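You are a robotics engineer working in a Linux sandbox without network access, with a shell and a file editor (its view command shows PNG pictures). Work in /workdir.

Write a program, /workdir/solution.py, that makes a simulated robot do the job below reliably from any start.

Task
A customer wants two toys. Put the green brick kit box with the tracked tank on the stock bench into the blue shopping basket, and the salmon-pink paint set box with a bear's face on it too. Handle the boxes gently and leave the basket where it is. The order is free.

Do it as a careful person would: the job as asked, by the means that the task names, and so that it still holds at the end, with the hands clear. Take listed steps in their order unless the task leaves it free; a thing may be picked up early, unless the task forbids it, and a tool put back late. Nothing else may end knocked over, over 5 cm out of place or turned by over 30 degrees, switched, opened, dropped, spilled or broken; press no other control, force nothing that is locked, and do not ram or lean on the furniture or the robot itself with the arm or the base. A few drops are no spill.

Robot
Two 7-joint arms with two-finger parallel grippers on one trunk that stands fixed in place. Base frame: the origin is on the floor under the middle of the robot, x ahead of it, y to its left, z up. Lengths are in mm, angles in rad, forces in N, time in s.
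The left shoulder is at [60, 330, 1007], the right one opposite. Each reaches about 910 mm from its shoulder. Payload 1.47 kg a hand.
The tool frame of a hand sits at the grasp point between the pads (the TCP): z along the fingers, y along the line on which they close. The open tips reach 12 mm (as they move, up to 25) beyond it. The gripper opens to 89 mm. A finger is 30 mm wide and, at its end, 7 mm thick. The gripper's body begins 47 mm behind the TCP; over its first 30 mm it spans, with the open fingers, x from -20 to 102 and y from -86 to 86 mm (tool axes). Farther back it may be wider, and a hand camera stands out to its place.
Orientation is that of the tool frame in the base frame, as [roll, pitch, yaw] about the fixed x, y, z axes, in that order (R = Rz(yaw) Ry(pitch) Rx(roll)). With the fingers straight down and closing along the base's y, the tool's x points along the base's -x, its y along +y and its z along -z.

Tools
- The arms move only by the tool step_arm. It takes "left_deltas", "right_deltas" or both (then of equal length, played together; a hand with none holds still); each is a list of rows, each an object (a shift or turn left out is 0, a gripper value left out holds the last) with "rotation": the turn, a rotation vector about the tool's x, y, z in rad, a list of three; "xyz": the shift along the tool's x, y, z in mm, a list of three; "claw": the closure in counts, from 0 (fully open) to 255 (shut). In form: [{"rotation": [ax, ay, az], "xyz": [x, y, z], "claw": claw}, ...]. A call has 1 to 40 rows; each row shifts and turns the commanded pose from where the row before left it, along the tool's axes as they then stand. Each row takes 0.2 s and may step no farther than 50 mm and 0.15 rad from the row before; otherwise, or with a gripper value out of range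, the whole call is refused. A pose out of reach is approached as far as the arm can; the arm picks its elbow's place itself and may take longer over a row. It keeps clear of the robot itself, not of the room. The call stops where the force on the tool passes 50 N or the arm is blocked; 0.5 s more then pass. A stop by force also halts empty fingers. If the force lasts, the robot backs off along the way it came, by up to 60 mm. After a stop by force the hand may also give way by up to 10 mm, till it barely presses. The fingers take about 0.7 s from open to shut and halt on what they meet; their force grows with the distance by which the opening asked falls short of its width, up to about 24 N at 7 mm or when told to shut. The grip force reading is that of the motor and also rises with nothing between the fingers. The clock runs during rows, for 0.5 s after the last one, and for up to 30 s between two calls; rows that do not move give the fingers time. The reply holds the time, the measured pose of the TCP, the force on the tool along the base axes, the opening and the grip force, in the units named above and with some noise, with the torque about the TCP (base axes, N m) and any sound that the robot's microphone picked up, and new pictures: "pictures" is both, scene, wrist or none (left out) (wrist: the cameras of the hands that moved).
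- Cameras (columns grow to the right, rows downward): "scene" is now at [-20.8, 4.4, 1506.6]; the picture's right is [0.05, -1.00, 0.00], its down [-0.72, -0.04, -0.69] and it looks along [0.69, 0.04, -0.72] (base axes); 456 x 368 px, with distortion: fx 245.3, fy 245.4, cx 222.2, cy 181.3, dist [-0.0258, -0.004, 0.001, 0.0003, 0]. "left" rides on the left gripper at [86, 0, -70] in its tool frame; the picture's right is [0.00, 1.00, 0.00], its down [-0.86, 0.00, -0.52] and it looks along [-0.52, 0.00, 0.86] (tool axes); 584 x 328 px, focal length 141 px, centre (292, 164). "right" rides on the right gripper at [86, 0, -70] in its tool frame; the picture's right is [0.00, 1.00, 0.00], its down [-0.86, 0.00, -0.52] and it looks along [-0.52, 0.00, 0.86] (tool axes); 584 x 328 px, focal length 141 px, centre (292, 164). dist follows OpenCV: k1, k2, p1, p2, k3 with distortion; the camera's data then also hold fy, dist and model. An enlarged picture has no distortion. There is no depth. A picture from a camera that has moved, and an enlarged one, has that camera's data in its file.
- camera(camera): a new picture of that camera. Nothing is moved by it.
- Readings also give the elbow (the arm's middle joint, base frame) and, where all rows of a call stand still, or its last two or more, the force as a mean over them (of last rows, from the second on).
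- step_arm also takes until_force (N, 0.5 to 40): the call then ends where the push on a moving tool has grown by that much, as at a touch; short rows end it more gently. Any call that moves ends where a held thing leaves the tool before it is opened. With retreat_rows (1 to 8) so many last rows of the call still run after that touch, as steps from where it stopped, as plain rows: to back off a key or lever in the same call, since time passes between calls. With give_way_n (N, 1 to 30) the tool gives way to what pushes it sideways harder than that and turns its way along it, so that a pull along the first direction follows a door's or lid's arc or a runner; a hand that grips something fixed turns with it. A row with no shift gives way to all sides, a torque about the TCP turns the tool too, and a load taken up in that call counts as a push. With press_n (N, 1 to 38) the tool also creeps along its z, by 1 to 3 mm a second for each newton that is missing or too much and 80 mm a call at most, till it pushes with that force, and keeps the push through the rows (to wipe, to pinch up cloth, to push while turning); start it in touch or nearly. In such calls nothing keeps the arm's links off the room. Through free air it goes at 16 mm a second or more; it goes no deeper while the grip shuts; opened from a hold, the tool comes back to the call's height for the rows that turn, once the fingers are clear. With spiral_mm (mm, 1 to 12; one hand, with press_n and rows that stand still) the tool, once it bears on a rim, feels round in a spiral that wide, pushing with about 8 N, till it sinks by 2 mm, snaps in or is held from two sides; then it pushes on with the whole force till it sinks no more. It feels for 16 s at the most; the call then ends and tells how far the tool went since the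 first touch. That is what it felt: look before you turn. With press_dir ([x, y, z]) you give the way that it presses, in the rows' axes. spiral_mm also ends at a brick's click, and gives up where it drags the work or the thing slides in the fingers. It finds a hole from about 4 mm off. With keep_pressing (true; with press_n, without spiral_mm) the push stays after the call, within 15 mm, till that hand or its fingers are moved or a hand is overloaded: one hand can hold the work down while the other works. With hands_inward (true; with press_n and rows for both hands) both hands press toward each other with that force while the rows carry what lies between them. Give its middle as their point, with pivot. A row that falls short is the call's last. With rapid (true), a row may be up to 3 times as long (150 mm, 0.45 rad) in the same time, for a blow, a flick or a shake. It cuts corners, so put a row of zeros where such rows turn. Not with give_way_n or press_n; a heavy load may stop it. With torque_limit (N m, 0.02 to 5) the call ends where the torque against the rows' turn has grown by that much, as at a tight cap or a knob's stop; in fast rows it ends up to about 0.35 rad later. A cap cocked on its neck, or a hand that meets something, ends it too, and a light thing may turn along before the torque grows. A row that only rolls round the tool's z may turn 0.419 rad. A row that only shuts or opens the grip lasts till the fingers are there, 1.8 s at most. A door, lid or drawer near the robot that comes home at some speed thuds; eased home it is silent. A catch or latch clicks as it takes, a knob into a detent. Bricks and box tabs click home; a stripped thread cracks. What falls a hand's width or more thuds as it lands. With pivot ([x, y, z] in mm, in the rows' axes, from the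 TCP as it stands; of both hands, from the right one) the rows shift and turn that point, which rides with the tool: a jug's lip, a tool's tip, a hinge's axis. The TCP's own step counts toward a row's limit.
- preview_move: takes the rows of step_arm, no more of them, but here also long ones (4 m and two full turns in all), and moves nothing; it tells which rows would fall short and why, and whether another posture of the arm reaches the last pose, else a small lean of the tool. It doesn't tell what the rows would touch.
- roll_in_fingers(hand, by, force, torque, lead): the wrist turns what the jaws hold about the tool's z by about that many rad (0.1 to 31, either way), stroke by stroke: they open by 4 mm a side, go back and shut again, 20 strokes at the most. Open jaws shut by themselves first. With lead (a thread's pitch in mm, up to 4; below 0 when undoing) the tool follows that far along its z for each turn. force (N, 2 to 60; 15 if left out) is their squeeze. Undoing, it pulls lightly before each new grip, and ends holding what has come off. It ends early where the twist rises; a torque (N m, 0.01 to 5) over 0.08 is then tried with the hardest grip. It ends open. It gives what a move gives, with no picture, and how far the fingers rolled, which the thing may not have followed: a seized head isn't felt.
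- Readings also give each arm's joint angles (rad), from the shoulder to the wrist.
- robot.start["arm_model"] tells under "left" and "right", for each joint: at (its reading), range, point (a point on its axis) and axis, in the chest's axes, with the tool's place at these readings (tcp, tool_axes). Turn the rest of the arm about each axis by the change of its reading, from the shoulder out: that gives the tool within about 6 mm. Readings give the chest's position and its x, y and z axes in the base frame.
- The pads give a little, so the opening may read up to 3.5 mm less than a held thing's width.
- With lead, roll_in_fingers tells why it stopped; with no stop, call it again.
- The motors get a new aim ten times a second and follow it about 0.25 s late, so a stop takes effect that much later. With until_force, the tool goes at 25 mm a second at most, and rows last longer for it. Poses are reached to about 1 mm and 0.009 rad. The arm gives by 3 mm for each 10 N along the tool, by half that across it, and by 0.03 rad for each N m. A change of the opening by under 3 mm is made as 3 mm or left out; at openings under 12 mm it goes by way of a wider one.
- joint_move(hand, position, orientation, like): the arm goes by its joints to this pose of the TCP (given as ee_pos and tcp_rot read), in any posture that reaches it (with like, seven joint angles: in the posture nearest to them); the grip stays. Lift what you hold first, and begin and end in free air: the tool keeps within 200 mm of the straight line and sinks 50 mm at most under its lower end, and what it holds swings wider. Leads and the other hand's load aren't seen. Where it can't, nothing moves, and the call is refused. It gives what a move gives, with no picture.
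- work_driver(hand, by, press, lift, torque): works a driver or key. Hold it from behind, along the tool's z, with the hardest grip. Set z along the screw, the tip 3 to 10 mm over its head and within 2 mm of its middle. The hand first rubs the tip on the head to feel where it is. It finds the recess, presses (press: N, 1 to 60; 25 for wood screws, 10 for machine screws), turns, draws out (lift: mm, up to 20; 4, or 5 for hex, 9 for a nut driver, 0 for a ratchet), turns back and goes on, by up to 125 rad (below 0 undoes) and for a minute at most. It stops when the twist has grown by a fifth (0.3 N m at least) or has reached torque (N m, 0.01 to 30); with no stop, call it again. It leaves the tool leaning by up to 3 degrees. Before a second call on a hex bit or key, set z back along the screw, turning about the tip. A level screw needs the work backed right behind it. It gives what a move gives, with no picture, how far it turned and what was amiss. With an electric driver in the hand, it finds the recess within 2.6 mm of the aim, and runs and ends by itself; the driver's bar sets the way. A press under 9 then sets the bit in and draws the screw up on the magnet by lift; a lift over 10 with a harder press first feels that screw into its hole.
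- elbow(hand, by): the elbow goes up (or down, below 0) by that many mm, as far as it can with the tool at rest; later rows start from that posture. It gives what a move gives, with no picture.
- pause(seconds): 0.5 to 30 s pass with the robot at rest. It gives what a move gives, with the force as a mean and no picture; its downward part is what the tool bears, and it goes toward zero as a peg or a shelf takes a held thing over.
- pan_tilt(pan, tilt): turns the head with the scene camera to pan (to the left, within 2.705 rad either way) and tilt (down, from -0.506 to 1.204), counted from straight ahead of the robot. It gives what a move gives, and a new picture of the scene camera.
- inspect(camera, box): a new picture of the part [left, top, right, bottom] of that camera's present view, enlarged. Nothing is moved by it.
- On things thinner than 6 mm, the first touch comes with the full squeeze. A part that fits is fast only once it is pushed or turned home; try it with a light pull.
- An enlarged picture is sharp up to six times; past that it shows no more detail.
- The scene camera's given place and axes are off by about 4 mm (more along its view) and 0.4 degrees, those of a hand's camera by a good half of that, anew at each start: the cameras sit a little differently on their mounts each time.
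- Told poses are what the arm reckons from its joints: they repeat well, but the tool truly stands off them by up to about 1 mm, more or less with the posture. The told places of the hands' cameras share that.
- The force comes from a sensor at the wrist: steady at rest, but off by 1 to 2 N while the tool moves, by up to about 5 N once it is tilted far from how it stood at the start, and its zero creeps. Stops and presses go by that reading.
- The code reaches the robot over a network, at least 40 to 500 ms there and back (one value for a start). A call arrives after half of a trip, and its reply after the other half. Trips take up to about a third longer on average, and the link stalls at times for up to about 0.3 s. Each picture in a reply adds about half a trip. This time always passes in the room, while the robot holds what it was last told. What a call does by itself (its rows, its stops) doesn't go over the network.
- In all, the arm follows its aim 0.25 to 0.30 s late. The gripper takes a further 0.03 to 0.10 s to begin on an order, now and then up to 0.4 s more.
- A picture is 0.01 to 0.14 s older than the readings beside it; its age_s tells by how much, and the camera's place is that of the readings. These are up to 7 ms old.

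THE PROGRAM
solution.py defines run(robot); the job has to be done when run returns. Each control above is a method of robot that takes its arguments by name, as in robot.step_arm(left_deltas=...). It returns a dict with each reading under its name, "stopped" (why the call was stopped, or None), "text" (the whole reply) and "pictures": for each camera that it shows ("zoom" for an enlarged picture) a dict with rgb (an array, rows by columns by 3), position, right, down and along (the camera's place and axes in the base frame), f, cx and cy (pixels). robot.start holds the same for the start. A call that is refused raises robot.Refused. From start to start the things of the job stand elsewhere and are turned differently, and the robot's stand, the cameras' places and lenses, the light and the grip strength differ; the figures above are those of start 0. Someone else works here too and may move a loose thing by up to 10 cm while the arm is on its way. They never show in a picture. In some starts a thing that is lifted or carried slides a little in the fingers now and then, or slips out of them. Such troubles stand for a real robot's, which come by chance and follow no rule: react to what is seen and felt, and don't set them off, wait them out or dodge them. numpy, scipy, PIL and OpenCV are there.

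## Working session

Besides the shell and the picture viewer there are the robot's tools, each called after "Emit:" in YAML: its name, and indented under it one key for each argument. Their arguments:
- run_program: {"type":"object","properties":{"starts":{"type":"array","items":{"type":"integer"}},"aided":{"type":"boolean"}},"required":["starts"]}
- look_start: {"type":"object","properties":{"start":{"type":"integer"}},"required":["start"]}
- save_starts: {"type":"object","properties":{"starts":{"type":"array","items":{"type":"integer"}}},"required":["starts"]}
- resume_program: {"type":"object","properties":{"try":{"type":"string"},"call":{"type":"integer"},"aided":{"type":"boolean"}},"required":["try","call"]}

Start 0 reads:
clock: 0.0
left_ee_pos: [295.4, 123.7, 1268.5]
left_tcp_rot: [-3.142, 0.0, 3.142]
left_wrist_force: [0.0, 0.0, 0.0]
left_ft_torque: [0.0, 0.0, 0.0]
left_grip_width: 88.7
left_finger_force: 0.1
left_joint angles: [0.733, -0.319, -0.009, 1.459, -0.003, 2.0, -2.419]
left_elbow: [28.9, 358.0, 1301.8]
right_ee_pos: [296.5, -121.7, 1308.3]
right_tcp_rot: [-3.141, 0.0, 3.14]
right_wrist_force: [0.0, 0.0, 0.0]
right_ft_torque: [0.0, 0.0, 0.0]
right_grip_width: 88.7
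right_finger_force: 0.1
right_joint angles: [0.681, -0.201, 0.03, 1.199, 0.007, 2.143, -2.426]
right_elbow: [54.1, -333.1, 1305.1]
chest position: [-0.1, 0.1, 1007.1]
chest axes: [[1.0, -0.0002, 0.0], [0.0002, 1.0, 0.0], [0.0, 0.0, 1.0]]
head pan, tilt: [0.054, 0.805]
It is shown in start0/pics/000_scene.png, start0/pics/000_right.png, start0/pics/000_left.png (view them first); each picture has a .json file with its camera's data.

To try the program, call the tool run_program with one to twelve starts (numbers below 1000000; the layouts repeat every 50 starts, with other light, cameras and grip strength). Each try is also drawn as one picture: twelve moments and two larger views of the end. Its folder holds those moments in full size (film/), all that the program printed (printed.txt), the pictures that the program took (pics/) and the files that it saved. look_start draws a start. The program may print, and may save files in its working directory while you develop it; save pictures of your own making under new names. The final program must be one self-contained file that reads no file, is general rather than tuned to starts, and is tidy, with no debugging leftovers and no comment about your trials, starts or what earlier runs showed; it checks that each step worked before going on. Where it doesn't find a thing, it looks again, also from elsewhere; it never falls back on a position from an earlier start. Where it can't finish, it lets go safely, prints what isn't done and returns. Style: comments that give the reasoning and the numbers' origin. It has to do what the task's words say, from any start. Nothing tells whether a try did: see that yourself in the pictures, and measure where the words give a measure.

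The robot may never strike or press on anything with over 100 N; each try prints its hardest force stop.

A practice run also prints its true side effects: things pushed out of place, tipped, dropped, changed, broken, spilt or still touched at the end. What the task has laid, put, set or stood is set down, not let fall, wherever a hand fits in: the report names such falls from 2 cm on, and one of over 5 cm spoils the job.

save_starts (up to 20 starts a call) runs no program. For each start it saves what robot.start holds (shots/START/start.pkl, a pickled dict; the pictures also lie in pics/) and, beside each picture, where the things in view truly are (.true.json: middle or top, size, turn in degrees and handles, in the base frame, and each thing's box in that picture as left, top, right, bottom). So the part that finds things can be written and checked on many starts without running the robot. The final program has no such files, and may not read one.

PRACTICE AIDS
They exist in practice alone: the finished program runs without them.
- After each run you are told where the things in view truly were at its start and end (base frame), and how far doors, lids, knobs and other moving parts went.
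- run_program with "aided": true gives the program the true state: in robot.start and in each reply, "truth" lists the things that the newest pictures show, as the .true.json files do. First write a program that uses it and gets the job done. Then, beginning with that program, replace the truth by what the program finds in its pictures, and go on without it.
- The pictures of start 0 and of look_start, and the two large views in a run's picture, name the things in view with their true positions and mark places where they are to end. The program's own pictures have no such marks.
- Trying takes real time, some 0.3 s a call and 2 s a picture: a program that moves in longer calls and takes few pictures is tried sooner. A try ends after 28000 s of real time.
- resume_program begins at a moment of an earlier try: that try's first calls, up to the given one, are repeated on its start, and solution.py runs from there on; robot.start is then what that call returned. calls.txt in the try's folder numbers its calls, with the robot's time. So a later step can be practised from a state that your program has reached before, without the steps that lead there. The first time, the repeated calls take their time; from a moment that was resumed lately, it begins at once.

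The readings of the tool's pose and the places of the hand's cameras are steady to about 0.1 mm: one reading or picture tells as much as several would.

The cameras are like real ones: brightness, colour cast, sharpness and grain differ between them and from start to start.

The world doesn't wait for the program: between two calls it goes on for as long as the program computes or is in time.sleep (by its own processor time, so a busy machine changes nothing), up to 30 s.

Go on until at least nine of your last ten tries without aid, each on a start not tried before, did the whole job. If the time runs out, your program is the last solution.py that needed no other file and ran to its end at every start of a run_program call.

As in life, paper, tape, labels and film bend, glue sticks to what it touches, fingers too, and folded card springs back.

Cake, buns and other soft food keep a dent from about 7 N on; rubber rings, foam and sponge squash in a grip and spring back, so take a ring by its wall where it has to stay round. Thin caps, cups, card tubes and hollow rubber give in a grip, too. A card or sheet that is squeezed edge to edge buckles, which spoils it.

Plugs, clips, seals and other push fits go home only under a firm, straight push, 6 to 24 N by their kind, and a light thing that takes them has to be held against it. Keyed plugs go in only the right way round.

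```bash
cd /workdir; ls -laR . | head -50; cat start0/pics/*.json; nproc; python3 -c "import cv2, numpy, scipy; print(cv2.__version__, numpy.__version__, scipy.__version__)"; python3 --version; pip list 2>/dev/null
```

```text
.:
total 16
drwxr-xr-x  4 agent agent 4096 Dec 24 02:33 .
drwxr-xr-x 22 root  root  4096 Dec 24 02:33 ..
drwxr-xr-x  2 agent agent 4096 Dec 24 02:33 pics
drwxr-xr-x  3 agent agent 4096 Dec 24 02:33 start0

./pics:
total 8
drwxr-xr-x 2 agent agent 4096 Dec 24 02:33 .
drwxr-xr-x 4 agent agent 4096 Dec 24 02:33 ..

./start0:
total 12
drwxr-xr-x 3 agent agent 4096 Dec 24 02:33 .
drwxr-xr-x 4 agent agent 4096 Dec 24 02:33 ..
drwxr-xr-x 2 agent agent 4096 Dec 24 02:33 pics

./start0/pics:
total 868
drwxr-xr-x 2 agent agent   4096 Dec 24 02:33 .
drwxr-xr-x 3 agent agent   4096 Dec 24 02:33 ..
-rw-r--r-- 1 agent agent    193 Jan  1  1970 000_left.json
-rw-r--r-- 1 agent agent 320582 Jan  1  1970 000_left.png
-rw-r--r-- 1 agent agent    192 Jan  1  1970 000_right.json
-rw-r--r-- 1 agent agent 290303 Jan  1  1970 000_right.png
-rw-r--r-- 1 agent agent    270 Jan  1  1970 000_scene.json
-rw-r--r-- 1 agent agent 250410 Jan  1  1970 000_scene.png
{"position": [209.4, 123.8, 1339.0], "right": [0.0009, 1.0, -0.0002], "down": [0.855, -0.0006, 0.5186], "along": [0.5186, -0.0007, -0.855], "f": 141.1, "cx": 292.0, "cy": 164.0, "age_s": 0.046}{"position": [210.9, -121.6, 1377.9], "right": [0.0014, 1.0, 0.0], "down": [0.8552, -0.0013, 0.5182], "along": [0.5182, -0.0007, -0.8552], "f": 141.1, "cx": 292.0, "cy": 164.0, "age_s": 0.034}{"position": [-20.8, 4.4, 1506.6], "right": [0.0542, -0.9985, 0.0], "down": [-0.7199, -0.0391, -0.6929], "along": [0.6919, 0.0375, -0.721], "f": 245.3, "cx": 222.2, "cy": 181.3, "fy": 245.4, "dist": [-0.0258, -0.004, 0.001, 0.0003, 0], "model":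 "radial", "age_s": 0.017}2
4.12.0 2.3.5 1.16.1
Python 3.13.15
```

View /workdir/start0/pics/000_scene.png

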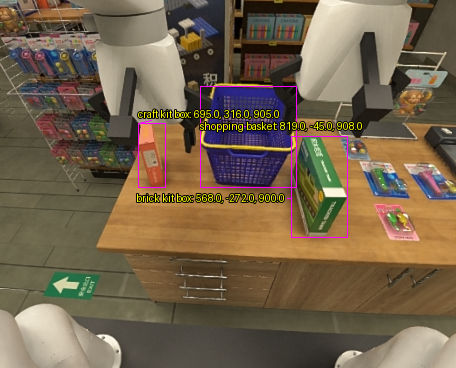

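View /workdir/start0/pics/000_left.png

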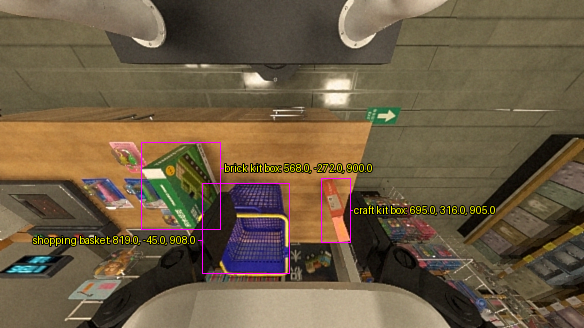

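View /workdir/start0/pics/000_right.png

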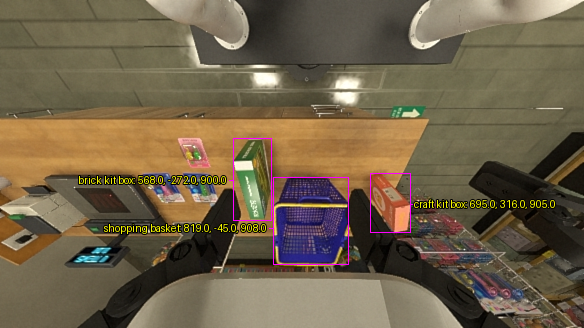

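Emit:
save_starts:
  starts: [0,1,2,3,4,5,6,7,8,9,10,11,12,13,14,15,16,17,18,19]

```text
shots/0: start.pkl, pics/000_scene.true.json, pics/000_right.true.json, pics/000_left.true.json
shots/1: start.pkl, pics/000_scene.true.json, pics/000_right.true.json, pics/000_left.true.json
shots/2: start.pkl, pics/000_scene.true.json, pics/000_right.true.json, pics/000_left.true.json
shots/3: start.pkl, pics/000_scene.true.json, pics/000_right.true.json, pics/000_left.true.json
shots/4: start.pkl, pics/000_scene.true.json, pics/000_right.true.json, pics/000_left.true.json
shots/5: start.pkl, pics/000_scene.true.json, pics/000_right.true.json, pics/000_left.true.json
shots/6: start.pkl, pics/000_scene.true.json, pics/000_right.true.json, pics/000_left.true.json
shots/7: start.pkl, pics/000_scene.true.json, pics/000_right.true.json, pics/000_left.true.json
shots/8: start.pkl, pics/000_scene.true.json, pics/000_right.true.json, pics/000_left.true.json
shots/9: start.pkl, pics/000_scene.true.json, pics/000_right.true.json, pics/000_left.true.json
shots/10: start.pkl, pics/000_scene.true.json, pics/000_right.true.json, pics/000_left.true.json
shots/11: start.pkl, pics/000_scene.true.json, pics/000_right.true.json, pics/000_left.true.json
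shots/12: start.pkl, pics/000_scene.true.json, pics/000_right.true.json, pics/000_left.true.json
shots/13: start.pkl, pics/000_scene.true.json, pics/000_right.true.json, pics/000_left.true.json
shots/14: start.pkl, pics/000_scene.true.json, pics/000_right.true.json, pics/000_left.true.json
shots/15: start.pkl, pics/000_scene.true.json, pics/000_right.true.json, pics/000_left.true.json
shots/16: start.pkl, pics/000_scene.true.json, pics/000_right.true.json, pics/000_left.true.json
shots/17: start.pkl, pics/000_scene.true.json, pics/000_right.true.json, pics/000_left.true.json
shots/18: start.pkl, pics/000_scene.true.json, pics/000_right.true.json, pics/000_left.true.json
shots/19: start.pkl, pics/000_scene.true.json, pics/000_right.true.json, pics/000_left.true.json
```

```bash
cd /workdir; ls shots/0 shots/0/pics; cat shots/0/pics/000_scene.true.json; echo; python3 -c "
import pickle
s=pickle.load(open('shots/0/start.pkl','rb'))
for k,v in s.items():
    if k=='pictures':
        for c,p in v.items(): print(c,{a:(b if a!='rgb' else b.shape) for a,b in p.items()})
    else: print(k,repr(v))
"
```

```text
shots/0:
pics
start.pkl

shots/0/pics:
000_left.json
000_left.png
000_left.true.json
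000_right.json
000_right.png
000_right.true.json
000_scene.json
000_scene.png
000_scene.true.json
{"time_s": 0.0, "things": [{"name": "brick kit box", "centre": [568.0, -272.0, 900.0], "size": [280.0, 60.0, 200.0], "yaw": -178.0, "tilt": 0, "foot_top_z": [800.0, 1000.0], "box": [291, 136, 347, 237]}, {"name": "shopping basket", "centre": [819.0, -45.0, 908.0], "size": [506.0, 310.0, 216.0], "yaw": 179.0, "tilt": 0, "foot_top_z": [800.0, 1016.0], "handles": [[1036.0, -50.0, 1009.0], [602.0, -41.0, 1009.0], [822.0, 102.0, 1009.0]], "box": [200, 86, 296, 187]}, {"name": "craft kit box", "centre": [695.0, 316.0, 905.0], "size": [160.0, 53.0, 210.0], "yaw": 19.0, "tilt": 0, "foot_top_z": [800.0, 1010.0], "box": [138, 123, 165, 187]}]}
stopped None
text 'clock: 0.0\nleft_ee_pos: [295.4, 123.7, 1268.5]\nleft_tcp_rot: [-3.142, 0.0, 3.142]\nleft_wrist_force: [0.0, 0.0, 0.0]\nleft_ft_torque: [0.0, 0.0, 0.0]\nleft_grip_width: 88.7\nleft_finger_force: 0.1\nleft_joint angles: [0.733, -0.319, -0.009, 1.459, -0.003, 2.0, -2.419]\nleft_elbow: [28.9, 358.0, 1301.8]\nright_ee_pos: [296.5, -121.7, 1308.3]\nright_tcp_rot: [-3.141, 0.0, 3.14]\nright_wrist_force: [0.0, 0.0, 0.0]\nright_ft_torque: [0.0, 0.0, 0.0]\nright_grip_width: 88.7\nright_finger_force: 0.1\nright_joint angles: [0.681, -0.201, 0.03, 1.199, 0.007, 2.143, -2.426]\nright_elbow: [54.1, -333.1, 1305.1]\nchest position: [-0.1, 0.1, 1007.1]\nchest axes: [[1.0, -0.0002, 0.0], [0.0002, 1.0, 0.0], [0.0, 0.0, 1.0]]\nhead pan, tilt: [0.054, 0.805]'
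clock 0.0
left_ee_pos [295.4, 123.7, 1268.5]
left_tcp_rot [-3.142, 0.0, 3.142]
left_wrist_force [0.0, 0.0, 0.0]
left_ft_torque [0.0, 0.0, 0.0]
left_grip_width 88.7
left_finger_force 0.1
left_joint angles [0.733, -0.319, -0.009, 1.459, -0.003, 2.0, -2.419]
left_elbow [28.9, 358.0, 1301.8]
right_ee_pos [296.5, -121.7, 1308.3]
right_tcp_rot [-3.141, 0.0, 3.14]
right_wrist_force [0.0, 0.0, 0.0]
right_ft_torque [0.0, 0.0, 0.0]
right_grip_width 88.7
right_finger_force 0.1
right_joint angles [0.681, -0.201, 0.03, 1.199, 0.007, 2.143, -2.426]
right_elbow [54.1, -333.1, 1305.1]
chest position [-0.1, 0.1, 1007.1]
chest axes [[1.0, -0.0002, 0.0], [0.0002, 1.0, 0.0], [0.0, 0.0, 1.0]]
head pan, tilt [0.054, 0.805]
scene {'position': array([ -20.8,    4.4, 1506.6]), 'right': array([ 0.0542, -0.9985,  0.    ]), 'down': array([-0.7199, -0.0391, -0.6929]), 'along': array([ 0.6919,  0.0375, -0.721 ]), 'f': 245.3, 'cx': 222.2, 'cy': 181.3, 'fy': 245.4, 'dist': array([-0.0258, -0.004 ,  0.001 ,  0.0003,  0.    ]), 'model': 'radial', 'age_s': 0.017, 'rgb': (368, 456, 3)}
right {'position': array([ 210.9, -121.6, 1377.9]), 'right': array([0.0014, 1.    , 0.    ]), 'down': array([ 0.8552, -0.0013,  0.5182]), 'along': array([ 5.182e-01, -7.000e-04, -8.552e-01]), 'f': 141.1, 'cx': 292.0, 'cy': 164.0, 'age_s': 0.034, 'rgb': (328, 584, 3)}
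left {'position': array([ 209.4,  123.8, 1339. ]), 'right': array([ 9.e-04,  1.e+00, -2.e-04]), 'down': array([ 8.550e-01, -6.000e-04,  5.186e-01]), 'along': array([ 5.186e-01, -7.000e-04, -8.550e-01]), 'f': 141.1, 'cx': 292.0, 'cy': 164.0, 'age_s': 0.046, 'rgb': (328, 584, 3)}
arm_model {'left': {'at': [0.73269, -0.31887, -0.00873, 1.4591, -0.00279, 2.00085, -2.41903], 'range': [[-3.05433, 3.05433], [-2.02458, 2.05949], [-3.05433, 3.05433], [-0.05236, 3.15905], [-3.05433, 3.05433], [-1.65806, 3.10669], [-3.05433, 3.05433]], 'point': [[60.0, 330.0, 0.0], [60.0, 330.0, 0.0], [-8.3, 391.4, 278.2], [29.1, 358.4, 294.7], [238.4, 174.0, 508.0], [238.4, 174.0, 508.0], [295.4, 123.7, 411.1]], 'axis': [[0.0, 0.0, -1.0], [0.6689, 0.7434, 0.0], [0.233, -0.2097, -0.9496], [0.6627, 0.7489, -0.0028], [-0.6814, 0.6013, -0.4173], [0.6618, 0.7497, -0.0001], [-0.0002, 0.0003, 1.0]], 'slides': [False, False, False, False, False, False, False], 'tcp': [295.4, 123.7, 261.3], 'tool_axes': [[-1.0, 0.0006, -0.0002], [0.0006, 1.0, -0.0003], [0.0002, -0.0003, -1.0]]}, 'right': {'at': [0.68085, -0.20036, 0.03037, 1.19922, 0.00716, 2.14274, -2.42636], 'range': [[-3.05433, 3.05433], [-2.02458, 2.05949], [-3.05433, 3.05433], [-0.05236, 3.15905], [-3.05433, 3.05433], [-1.65806, 3.10669], [-3.05433, 3.05433]], 'point': [[60.0, -330.0, 0.0], [60.0, -330.0, 0.0], [14.7, -366.7, 287.1], [53.6, -333.1, 297.6], [239.2, -171.5, 548.1], [239.2, -171.5, 548.1], [296.6, -121.7, 451.1]], 'axis': [[0.0, 0.0, 1.0], [-0.6295, 0.777, 0.0], [-0.1547, -0.1253, 0.98], [-0.6523, 0.758, -0.006], [0.6352, 0.551, 0.5412], [-0.6552, 0.7555, 0.0], [0.0, -0.0001, -1.0]], 'slides': [False, False, False, False, False, False, False], 'tcp': [296.6, -121.7, 301.3], 'tool_axes': [[-1.0, 0.0008, 0.0], [0.0008, 1.0, -0.0001], [0.0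, -0.0001, -1.0]]}}
```

```bash
cd /workdir; python3 -c "
import json,pickle
for i in range(20):
    t=json.load(open(f'shots/{i}/pics/000_scene.true.json'))
    print(i, json.dumps(t))
"
python3 -c "
from PIL import Image
W,H=456,368
for k in range(2):
    im=Image.new('RGB',(W*4,H*3))
    for j in range(12):
        i=k*12+j
        if i<20: im.paste(Image.open(f'shots/{i}/pics/000_scene.png'),((j%4)*W,(j//4)*H))
    im.save(f'/tmp/m{k}.png')
"
```

```text
0 {"time_s": 0.0, "things": [{"name": "brick kit box", "centre": [568.0, -272.0, 900.0], "size": [280.0, 60.0, 200.0], "yaw": -178.0, "tilt": 0, "foot_top_z": [800.0, 1000.0], "box": [291, 136, 347, 237]}, {"name": "shopping basket", "centre": [819.0, -45.0, 908.0], "size": [506.0, 310.0, 216.0], "yaw": 179.0, "tilt": 0, "foot_top_z": [800.0, 1016.0], "handles": [[1036.0, -50.0, 1009.0], [602.0, -41.0, 1009.0], [822.0, 102.0, 1009.0]], "box": [200, 86, 296, 187]}, {"name": "craft kit box", "centre": [695.0, 316.0, 905.0], "size": [160.0, 53.0, 210.0], "yaw": 19.0, "tilt": 0, "foot_top_z": [800.0, 1010.0], "box": [138, 123, 165, 187]}]}
1 {"time_s": 0.0, "things": [{"name": "brick kit box", "centre": [843.0, -351.0, 900.0], "size": [280.0, 60.0, 200.0], "yaw": 164.0, "tilt": 0, "foot_top_z": [800.0, 1000.0], "box": [286, 119, 312, 188]}, {"name": "shopping basket", "centre": [526.0, -27.0, 908.0], "size": [506.0, 310.0, 216.0], "yaw": 178.0, "tilt": 0, "foot_top_z": [800.0, 1016.0], "handles": [[743.0, -36.0, 1009.0], [309.0, -18.0, 1009.0], [532.0, 120.0, 1009.0]], "box": [177, 139, 288, 262]}, {"name": "craft kit box", "centre": [464.0, 338.0, 905.0], "size": [160.0, 53.0, 210.0], "yaw": -14.0, "tilt": 0, "foot_top_z": [800.0, 1010.0], "box": [96, 176, 153, 251]}, {"name": "right basket handle", "centre": [360.0,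 -20.0, 1021.0], "handles": [[307.0, -18.0, 1021.0]], "moves": "turns", "axis": [0.04, 1.0, 0.0], "pivot": [496.0, -26.0, 1021.0], "now": -0.0, "shut_open": [0.0, 97.0], "box": [177, 184, 290, 239]}, {"name": "sticky hand toy", "centre": [455.0, -520.0, 814.0], "size": [100.0, 27.0, 150.0], "yaw": -90.0, "tilt": 90, "foot_top_z": [800.0, 827.0], "box": [343, 219, 386, 253]}]}
2 {"time_s": 0.0, "things": [{"name": "brick kit box", "centre": [729.0, -336.0, 900.0], "size": [280.0, 60.0, 200.0], "yaw": -150.0, "tilt": 0, "foot_top_z": [800.0, 1000.0], "box": [264, 123, 329, 199]}, {"name": "shopping basket", "centre": [650.0, -50.0, 908.0], "size": [506.0, 310.0, 216.0], "yaw": 0.0, "tilt": 0, "foot_top_z": [800.0, 1016.0], "handles": [[433.0, -50.0, 1009.0], [867.0, -50.0, 1009.0], [650.0, -197.0, 1009.0]], "box": [176, 118, 279, 228]}, {"name": "craft kit box", "centre": [629.0, 210.0, 905.0], "size": [160.0, 53.0, 210.0], "yaw": 104.0, "tilt": 0, "foot_top_z": [800.0, 1010.0], "box": [127, 150, 181, 208]}, {"name": "left basket handle", "centre": [484.0, -50.0, 1021.0], "handles": [[431.0, -50.0, 1021.0]], "moves": "turns", "axis": [0.0, 1.0, 0.0], "pivot": [620.0, -50.0, 1021.0], "now": -0.0, "shut_open": [0.0, 97.0], "box": [176, 155, 279, 198]}]}
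3 {"time_s": 0.0, "things": [{"name": "brick kit box", "centre": [482.0, -221.0, 900.0], "size": [280.0, 60.0, 200.0], "yaw": 180.0, "tilt": 0, "foot_top_z": [800.0, 1000.0], "box": [271, 153, 313, 242]}, {"name": "shopping basket", "centre": [739.0, 139.0, 908.0], "size": [506.0, 310.0, 216.0], "yaw": 77.0, "tilt": 0, "foot_top_z": [800.0, 1016.0], "handles": [[691.0, -73.0, 1009.0], [787.0, 351.0, 1009.0], [882.0, 106.0, 1009.0]], "box": [141, 110, 260, 190]}, {"name": "craft kit box", "centre": [473.0, 292.0, 905.0], "size": [160.0, 53.0, 210.0], "yaw": 81.0, "tilt": 0, "foot_top_z": [800.0, 1010.0], "box": [126, 165, 182, 216]}]}
4 {"time_s": 0.0, "things": [{"name": "brick kit box", "centre": [685.0, -273.0, 900.0], "size": [280.0, 60.0, 200.0], "yaw": 158.0, "tilt": 0, "foot_top_z": [800.0, 1000.0], "box": [287, 146, 325, 208]}, {"name": "shopping basket", "centre": [799.0, 26.0, 908.0], "size": [506.0, 310.0, 216.0], "yaw": 5.0, "tilt": 0, "foot_top_z": [800.0, 1016.0], "handles": [[583.0, 5.0, 1009.0], [1015.0, 46.0, 1009.0], [813.0, -121.0, 1009.0]], "box": [200, 100, 285, 189]}, {"name": "craft kit box", "centre": [698.0, 399.0, 905.0], "size": [160.0, 53.0, 210.0], "yaw": -14.0, "tilt": 0, "foot_top_z": [800.0, 1010.0], "box": [131, 122, 172, 183]}, {"name": "left basket handle", "centre": [634.0, 10.0, 1021.0], "handles": [[581.0, 5.0, 1021.0]], "moves": "turns", "axis": [-0.09, 1.0, 0.0], "pivot": [769.0, 23.0, 1021.0], "now": -0.0, "shut_open": [0.0, 97.0], "box": [200, 127, 285, 157]}]}
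5 {"time_s": 0.0, "things": [{"name": "brick kit box", "centre": [375.0, -364.0, 900.0], "size": [280.0, 60.0, 200.0], "yaw": -174.0, "tilt": 0, "foot_top_z": [800.0, 1000.0], "box": [267, 160, 336, 252]}, {"name": "shopping basket", "centre": [570.0, -4.0, 908.0], "size": [506.0, 310.0, 216.0], "yaw": -6.0, "tilt": 0, "foot_top_z": [800.0, 1016.0], "handles": [[354.0, 18.0, 1009.0], [786.0, -26.0, 1009.0], [555.0, -150.0, 1009.0]], "box": [143, 126, 240, 232]}, {"name": "craft kit box", "centre": [668.0, 330.0, 905.0], "size": [160.0, 53.0, 210.0], "yaw": 19.0, "tilt": 0, "foot_top_z": [800.0, 1010.0], "box": [102, 144, 135, 203]}, {"name": "left basket handle", "centre": [405.0, 13.0, 1021.0], "handles": [[352.0, 18.0, 1021.0]], "moves": "turns", "axis": [0.1, 0.99, 0.0], "pivot": [540.0, -1.0, 1021.0], "now": -0.0, "shut_open": [0.0, 97.0], "box": [141, 163, 240, 209]}, {"name": "right basket handle", "centre": [735.0, -21.0, 1021.0], "handles": [[788.0, -26.0, 1021.0]], "moves": "turns", "axis": [-0.1, -0.99, 0.0], "pivot": [600.0, -7.0, 1021.0], "now": -0.0, "shut_open": [0.0, 97.0], "box": [154, 126, 231, 153]}]}
6 {"time_s": 0.0, "things": [{"name": "brick kit box", "centre": [575.0, -329.0, 900.0], "size": [280.0, 60.0, 200.0], "yaw": 3.0, "tilt": 0, "foot_top_z": [800.0, 1000.0], "box": [279, 165, 342, 266]}, {"name": "shopping basket", "centre": [717.0, -45.0, 908.0], "size": [506.0, 310.0, 216.0], "yaw": 178.0, "tilt": 0, "foot_top_z": [800.0, 1016.0], "handles": [[934.0, -51.0, 1009.0], [500.0, -39.0, 1009.0], [721.0, 102.0, 1009.0]], "box": [167, 132, 273, 247]}, {"name": "craft kit box", "centre": [596.0, 220.0, 905.0], "size": [160.0, 53.0, 210.0], "yaw": -115.0, "tilt": 0, "foot_top_z": [800.0, 1010.0], "box": [106, 187, 169, 251]}, {"name": "right basket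 handle", "centre": [551.0, -40.0, 1021.0], "handles": [[498.0, -39.0, 1021.0]], "moves": "turns", "axis": [0.03, 1.0, 0.0], "pivot": [687.0, -44.0, 1021.0], "now": -0.0, "shut_open": [0.0, 97.0], "box": [166, 168, 274, 212]}]}
7 {"time_s": 0.0, "things": [{"name": "brick kit box", "centre": [478.0, -302.0, 900.0], "size": [280.0, 60.0, 200.0], "yaw": -141.0, "tilt": 0, "foot_top_z": [800.0, 1000.0], "box": [235, 170, 316, 248]}, {"name": "shopping basket", "centre": [878.0, 14.0, 908.0], "size": [506.0, 310.0, 216.0], "yaw": 88.0, "tilt": 0, "foot_top_z": [800.0, 1016.0], "handles": [[870.0, -203.0, 1009.0], [886.0, 231.0, 1009.0], [1025.0, 8.0, 1009.0]], "box": [130, 120, 230, 191]}, {"name": "craft kit box", "centre": [458.0, 249.0, 905.0], "size": [160.0, 53.0, 210.0], "yaw": 170.0, "tilt": 0, "foot_top_z": [800.0, 1010.0], "box": [85, 196, 139, 274]}]}
8 {"time_s": 0.0, "things": [{"name": "brick kit box", "centre": [480.0, -346.0, 900.0], "size": [280.0, 60.0, 200.0], "yaw": 25.0, "tilt": 0, "foot_top_z": [800.0, 1000.0], "box": [280, 135, 366, 231]}, {"name": "shopping basket", "centre": [650.0, -50.0, 908.0], "size": [506.0, 310.0, 216.0], "yaw": 0.0, "tilt": 0, "foot_top_z": [800.0, 1016.0], "handles": [[433.0, -50.0, 1009.0], [867.0, -50.0, 1009.0], [650.0, -197.0, 1009.0]], "box": [182, 96, 283, 203]}, {"name": "craft kit box", "centre": [604.0, 418.0, 905.0], "size": [160.0, 53.0, 210.0], "yaw": -30.0, "tilt": 0, "foot_top_z": [800.0, 1010.0], "box": [72, 125, 136, 194]}, {"name": "left basket handle", "centre": [484.0, -50.0, 1021.0], "handles": [[431.0, -50.0, 1021.0]], "moves": "turns", "axis": [0.0, 1.0, 0.0], "pivot": [620.0, -50.0, 1021.0], "now": -0.0, "shut_open": [0.0, 97.0], "box": [182, 131, 283, 172]}]}
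9 {"time_s": 0.0, "things": [{"name": "brick kit box", "centre": [816.0, -257.0, 900.0], "size": [280.0, 60.0, 200.0], "yaw": 3.0, "tilt": 0, "foot_top_z": [800.0, 1000.0], "box": [255, 153, 285, 203]}, {"name": "shopping basket", "centre": [680.0, -10.0, 908.0], "size": [506.0, 310.0, 216.0], "yaw": -5.0, "tilt": 0, "foot_top_z": [800.0, 1016.0], "handles": [[464.0, 7.0, 1009.0], [896.0, -27.0, 1009.0], [668.0, -157.0, 1009.0]], "box": [172, 141, 260, 235]}, {"name": "craft kit box", "centre": [620.0, 247.0, 905.0], "size": [160.0, 53.0, 210.0], "yaw": 146.0, "tilt": 0, "foot_top_z": [800.0, 1010.0], "box": [133, 169, 177, 228]}, {"name": "left basket handle", "centre": [515.0, 3.0, 1021.0], "handles": [[462.0, 7.0, 1021.0]], "moves": "turns", "axis": [0.08, 1.0, 0.0], "pivot": [650.0, -8.0, 1021.0], "now": -0.0, "shut_open": [0.0, 97.0], "box": [171, 170, 260, 207]}]}
10 {"time_s": 0.0, "things": [{"name": "brick kit box", "centre": [734.0, -266.0, 900.0], "size": [280.0, 60.0, 200.0], "yaw": -159.0, "tilt": 0, "foot_top_z": [800.0, 1000.0], "box": [253, 81, 306, 158]}, {"name": "shopping basket", "centre": [650.0, 0.0, 908.0], "size": [506.0, 310.0, 216.0], "yaw": 0.0, "tilt": 0, "foot_top_z": [800.0, 1016.0], "handles": [[433.0, 0.0, 1009.0], [867.0, 0.0, 1009.0], [650.0, -147.0, 1009.0]], "box": [166, 77, 263, 185]}, {"name": "craft kit box", "centre": [713.0, 294.0, 905.0], "size": [160.0, 53.0, 210.0], "yaw": 80.0, "tilt": 0, "foot_top_z": [800.0, 1010.0], "box": [114, 99, 167, 150]}, {"name": "left basket handle", "centre": [484.0, 0.0, 1021.0], "handles": [[431.0, 0.0, 1021.0]], "moves": "turns", "axis": [0.0, 1.0, 0.0], "pivot": [620.0, 0.0, 1021.0], "now": -0.0, "shut_open": [0.0, 97.0], "box": [165, 114, 263, 156]}]}
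11 {"time_s": 0.0, "things": [{"name": "brick kit box", "centre": [603.0, -379.0, 900.0], "size": [280.0, 60.0, 200.0], "yaw": -17.0, "tilt": 0, "foot_top_z": [800.0, 1000.0], "box": [293, 166, 323, 243]}, {"name": "shopping basket", "centre": [607.0, -17.0, 908.0], "size": [506.0, 310.0, 216.0], "yaw": 175.0, "tilt": 0, "foot_top_z": [800.0, 1016.0], "handles": [[823.0, -36.0, 1009.0], [391.0, 2.0, 1009.0], [620.0, 129.0, 1009.0]], "box": [174, 151, 266, 252]}, {"name": "craft kit box", "centre": [412.0, 287.0, 905.0], "size": [160.0, 53.0, 210.0], "yaw": -74.0, "tilt": 0, "foot_top_z": [800.0, 1010.0], "box": [105, 211, 169, 268]}, {"name": "right basket handle", "centre": [442.0, -2.0, 1021.0], "handles": [[389.0, 2.0, 1021.0]], "moves": "turns", "axis": [0.09, 1.0, 0.0], "pivot": [577.0, -14.0, 1021.0], "now": -0.0, "shut_open": [0.0, 97.0], "box": [173, 185, 267, 227]}]}
12 {"time_s": 0.0, "things": [{"name": "brick kit box", "centre": [401.0, -437.0, 900.0], "size": [280.0, 60.0, 200.0], "yaw": -8.0, "tilt": 0, "foot_top_z": [800.0, 1000.0], "box": [299, 149, 369, 258]}, {"name": "shopping basket", "centre": [559.0, -58.0, 908.0], "size": [506.0, 310.0, 216.0], "yaw": 4.0, "tilt": 0, "foot_top_z": [800.0, 1016.0], "handles": [[343.0, -74.0, 1009.0], [775.0, -42.0, 1009.0], [570.0, -205.0, 1009.0]], "box": [148, 116, 271, 250]}, {"name": "craft kit box", "centre": [441.0, 206.0, 905.0], "size": [160.0, 53.0, 210.0], "yaw": -141.0, "tilt": 0, "foot_top_z": [800.0, 1010.0], "box": [83, 181, 150, 263]}, {"name": "left basket handle", "centre": [394.0, -71.0, 1021.0], "handles": [[341.0, -74.0, 1021.0]], "moves": "turns", "axis": [-0.07, 1.0, 0.0], "pivot": [529.0, -60.0, 1021.0], "now": -0.0, "shut_open": [0.0, 97.0], "box": [149, 155, 272, 224]}, {"name": "right basket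 handle", "centre": [724.0, -46.0, 1021.0], "handles": [[777.0, -42.0, 1021.0]], "moves": "turns", "axis": [0.07, -1.0, 0.0], "pivot": [589.0, -56.0, 1021.0], "now": -0.0, "shut_open": [0.0, 97.0], "box": [149, 113, 242, 139]}]}
13 {"time_s": 0.0, "things": [{"name": "brick kit box", "centre": [723.0, -333.0, 900.0], "size": [280.0, 60.0, 200.0], "yaw": 20.0, "tilt": 0, "foot_top_z": [800.0, 1000.0], "box": [257, 137, 318, 216]}, {"name": "shopping basket", "centre": [665.0, -54.0, 908.0], "size": [506.0, 310.0, 216.0], "yaw": -8.0, "tilt": 0, "foot_top_z": [800.0, 1016.0], "handles": [[450.0, -23.0, 1009.0], [880.0, -85.0, 1009.0], [644.0, -199.0, 1009.0]], "box": [158, 130, 263, 244]}, {"name": "craft kit box", "centre": [784.0, 198.0, 905.0], "size": [160.0, 53.0, 210.0], "yaw": 12.0, "tilt": 0, "foot_top_z": [800.0, 1010.0], "box": [142, 157, 161, 204]}, {"name": "left basket handle", "centre": [501.0, -30.0, 1021.0], "handles": [[448.0, -23.0, 1021.0]], "moves": "turns", "axis": [0.14, 0.99, 0.0], "pivot": [635.0, -50.0, 1021.0], "now": -0.0, "shut_open": [0.0, 97.0], "box": [157, 167, 263, 211]}]}
14 {"time_s": 0.0, "things": [{"name": "brick kit box", "centre": [772.0, -294.0, 900.0], "size": [280.0, 60.0, 200.0], "yaw": -169.0, "tilt": 0, "foot_top_z": [800.0, 1000.0], "box": [264, 116, 312, 193]}, {"name": "shopping basket", "centre": [772.0, 111.0, 908.0], "size": [506.0, 310.0, 216.0], "yaw": -83.0, "tilt": 0, "foot_top_z": [800.0, 1016.0], "handles": [[744.0, 326.0, 1009.0], [800.0, -104.0, 1009.0], [626.0, 92.0, 1009.0]], "box": [121, 110, 252, 195]}, {"name": "craft kit box", "centre": [489.0, 284.0, 905.0], "size": [160.0, 53.0, 210.0], "yaw": -26.0, "tilt": 0, "foot_top_z": [800.0, 1010.0], "box": [99, 167, 159, 245]}, {"name": "sticky hand toy", "centre":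 [505.0, -470.0, 814.0], "size": [100.0, 27.0, 150.0], "yaw": -90.0, "tilt": 90, "foot_top_z": [800.0, 827.0], "box": [322, 200, 362, 233]}]}
15 {"time_s": 0.0, "things": [{"name": "brick kit box", "centre": [663.0, -287.0, 900.0], "size": [280.0, 60.0, 200.0], "yaw": 170.0, "tilt": 0, "foot_top_z": [800.0, 1000.0], "box": [270, 115, 298, 193]}, {"name": "shopping basket", "centre": [700.0, -50.0, 908.0], "size": [506.0, 310.0, 216.0], "yaw": 0.0, "tilt": 0, "foot_top_z": [800.0, 1016.0], "handles": [[483.0, -50.0, 1009.0], [917.0, -50.0, 1009.0], [700.0, -197.0, 1009.0]], "box": [185, 100, 274, 196]}, {"name": "craft kit box", "centre": [481.0, 326.0, 905.0], "size": [160.0, 53.0, 210.0], "yaw": 98.0, "tilt": 0, "foot_top_z": [800.0, 1010.0], "box": [92, 161, 157, 214]}, {"name": "left basket handle", "centre": [534.0, -50.0, 1021.0], "handles": [[481.0, -50.0, 1021.0]], "moves": "turns", "axis": [0.0, 1.0, 0.0], "pivot": [670.0, -50.0, 1021.0], "now": -0.0, "shut_open": [0.0, 97.0], "box": [185, 131, 275, 167]}]}
16 {"time_s": 0.0, "things": [{"name": "brick kit box", "centre": [561.0, -201.0, 900.0], "size": [280.0, 60.0, 200.0], "yaw": -13.0, "tilt": 0, "foot_top_z": [800.0, 1000.0], "box": [299, 111, 356, 214]}, {"name": "shopping basket", "centre": [397.0, 170.0, 908.0], "size": [506.0, 310.0, 216.0], "yaw": -86.0, "tilt": 0, "foot_top_z": [800.0, 1016.0], "handles": [[384.0, 387.0, 1009.0], [410.0, -47.0, 1009.0], [250.0, 161.0, 1009.0]], "box": [101, 112, 295, 237]}, {"name": "craft kit box", "centre": [754.0, 319.0, 905.0], "size": [160.0, 53.0, 210.0], "yaw": -67.0, "tilt": 0, "foot_top_z": [800.0, 1010.0], "box": [162, 71, 211, 129]}, {"name": "right basket handle", "centre": [407.0, 4.0, 1021.0], "handles": [[410.0, -49.0, 1021.0]], "moves": "turns", "axis":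 [-1.0, -0.06, 0.0], "pivot": [399.0, 140.0, 1021.0], "now": -0.0, "shut_open": [0.0, 97.0], "box": [198, 116, 287, 214]}, {"name": "left basket handle", "centre": [387.0, 336.0, 1021.0], "handles": [[384.0, 389.0, 1021.0]], "moves": "turns", "axis": [1.0, 0.06, 0.0], "pivot": [395.0, 200.0, 1021.0], "now": -0.0, "shut_open": [0.0, 97.0], "box": [97, 109, 195, 201]}]}
17 {"time_s": 0.0, "things": [{"name": "brick kit box", "centre": [741.0, -322.0, 900.0], "size": [280.0, 60.0, 200.0], "yaw": -39.0, "tilt": 0, "foot_top_z": [800.0, 1000.0], "box": [284, 112, 330, 187]}, {"name": "shopping basket", "centre": [605.0, -24.0, 908.0], "size": [506.0, 310.0, 216.0], "yaw": 177.0, "tilt": 0, "foot_top_z": [800.0, 1016.0], "handles": [[822.0, -36.0, 1009.0], [388.0, -13.0, 1009.0], [613.0, 123.0, 1009.0]], "box": [178, 107, 289, 226]}, {"name": "craft kit box", "centre": [545.0, 345.0, 905.0], "size": [160.0, 53.0, 210.0], "yaw": -31.0, "tilt": 0, "foot_top_z": [800.0, 1010.0], "box": [96, 139, 157, 213]}, {"name": "right basket handle", "centre": [439.0, -15.0, 1021.0], "handles": [[386.0, -13.0, 1021.0]], "moves": "turns", "axis": [0.05, 1.0, 0.0], "pivot": [575.0, -23.0, 1021.0], "now": -0.0, "shut_open": [0.0, 97.0], "box": [178, 147, 289, 197]}]}
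18 {"time_s": 0.0, "things": [{"name": "brick kit box", "centre": [506.0, -297.0, 900.0], "size": [280.0, 60.0, 200.0], "yaw": 159.0, "tilt": 0, "foot_top_z": [800.0, 1000.0], "box": [282, 151, 320, 240]}, {"name": "shopping basket", "centre": [632.0, 26.0, 908.0], "size": [506.0, 310.0, 216.0], "yaw": -4.0, "tilt": 0, "foot_top_z": [800.0, 1016.0], "handles": [[415.0, 40.0, 1009.0], [849.0, 12.0, 1009.0], [622.0, -121.0, 1009.0]], "box": [165, 116, 260, 220]}, {"name": "craft kit box", "centre": [506.0, 263.0, 905.0], "size": [160.0, 53.0, 210.0], "yaw": 171.0, "tilt": 0, "foot_top_z": [800.0, 1010.0], "box": [130, 157, 172, 226]}, {"name": "left basket handle", "centre": [466.0, 37.0, 1021.0], "handles": [[413.0, 40.0, 1021.0]], "moves": "turns", "axis": [0.06, 1.0, 0.0], "pivot": [602.0, 28.0, 1021.0], "now": -0.0, "shut_open": [0.0, 97.0], "box": [164, 151, 260, 194]}]}
19 {"time_s": 0.0, "things": [{"name": "brick kit box", "centre": [591.0, -451.0, 900.0], "size": [280.0, 60.0, 200.0], "yaw": -7.0, "tilt": 0, "foot_top_z": [800.0, 1000.0], "box": [299, 152, 352, 240]}, {"name": "shopping basket", "centre": [683.0, -69.0, 908.0], "size": [506.0, 310.0, 216.0], "yaw": 177.0, "tilt": 0, "foot_top_z": [800.0, 1016.0], "handles": [[900.0, -80.0, 1009.0], [466.0, -58.0, 1009.0], [690.0, 78.0, 1009.0]], "box": [171, 130, 272, 238]}, {"name": "craft kit box", "centre": [670.0, 293.0, 905.0], "size": [160.0, 53.0, 210.0], "yaw": -79.0, "tilt": 0, "foot_top_z": [800.0, 1010.0], "box": [94, 163, 153, 220]}, {"name": "right basket handle", "centre": [517.0, -61.0, 1021.0], "handles": [[464.0, -58.0, 1021.0]], "moves": "turns", "axis": [0.05, 1.0, 0.0], "pivot": [653.0, -68.0, 1021.0], "now": -0.0, "shut_open": [0.0, 97.0], "box": [171, 165, 272, 206]}]}
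```

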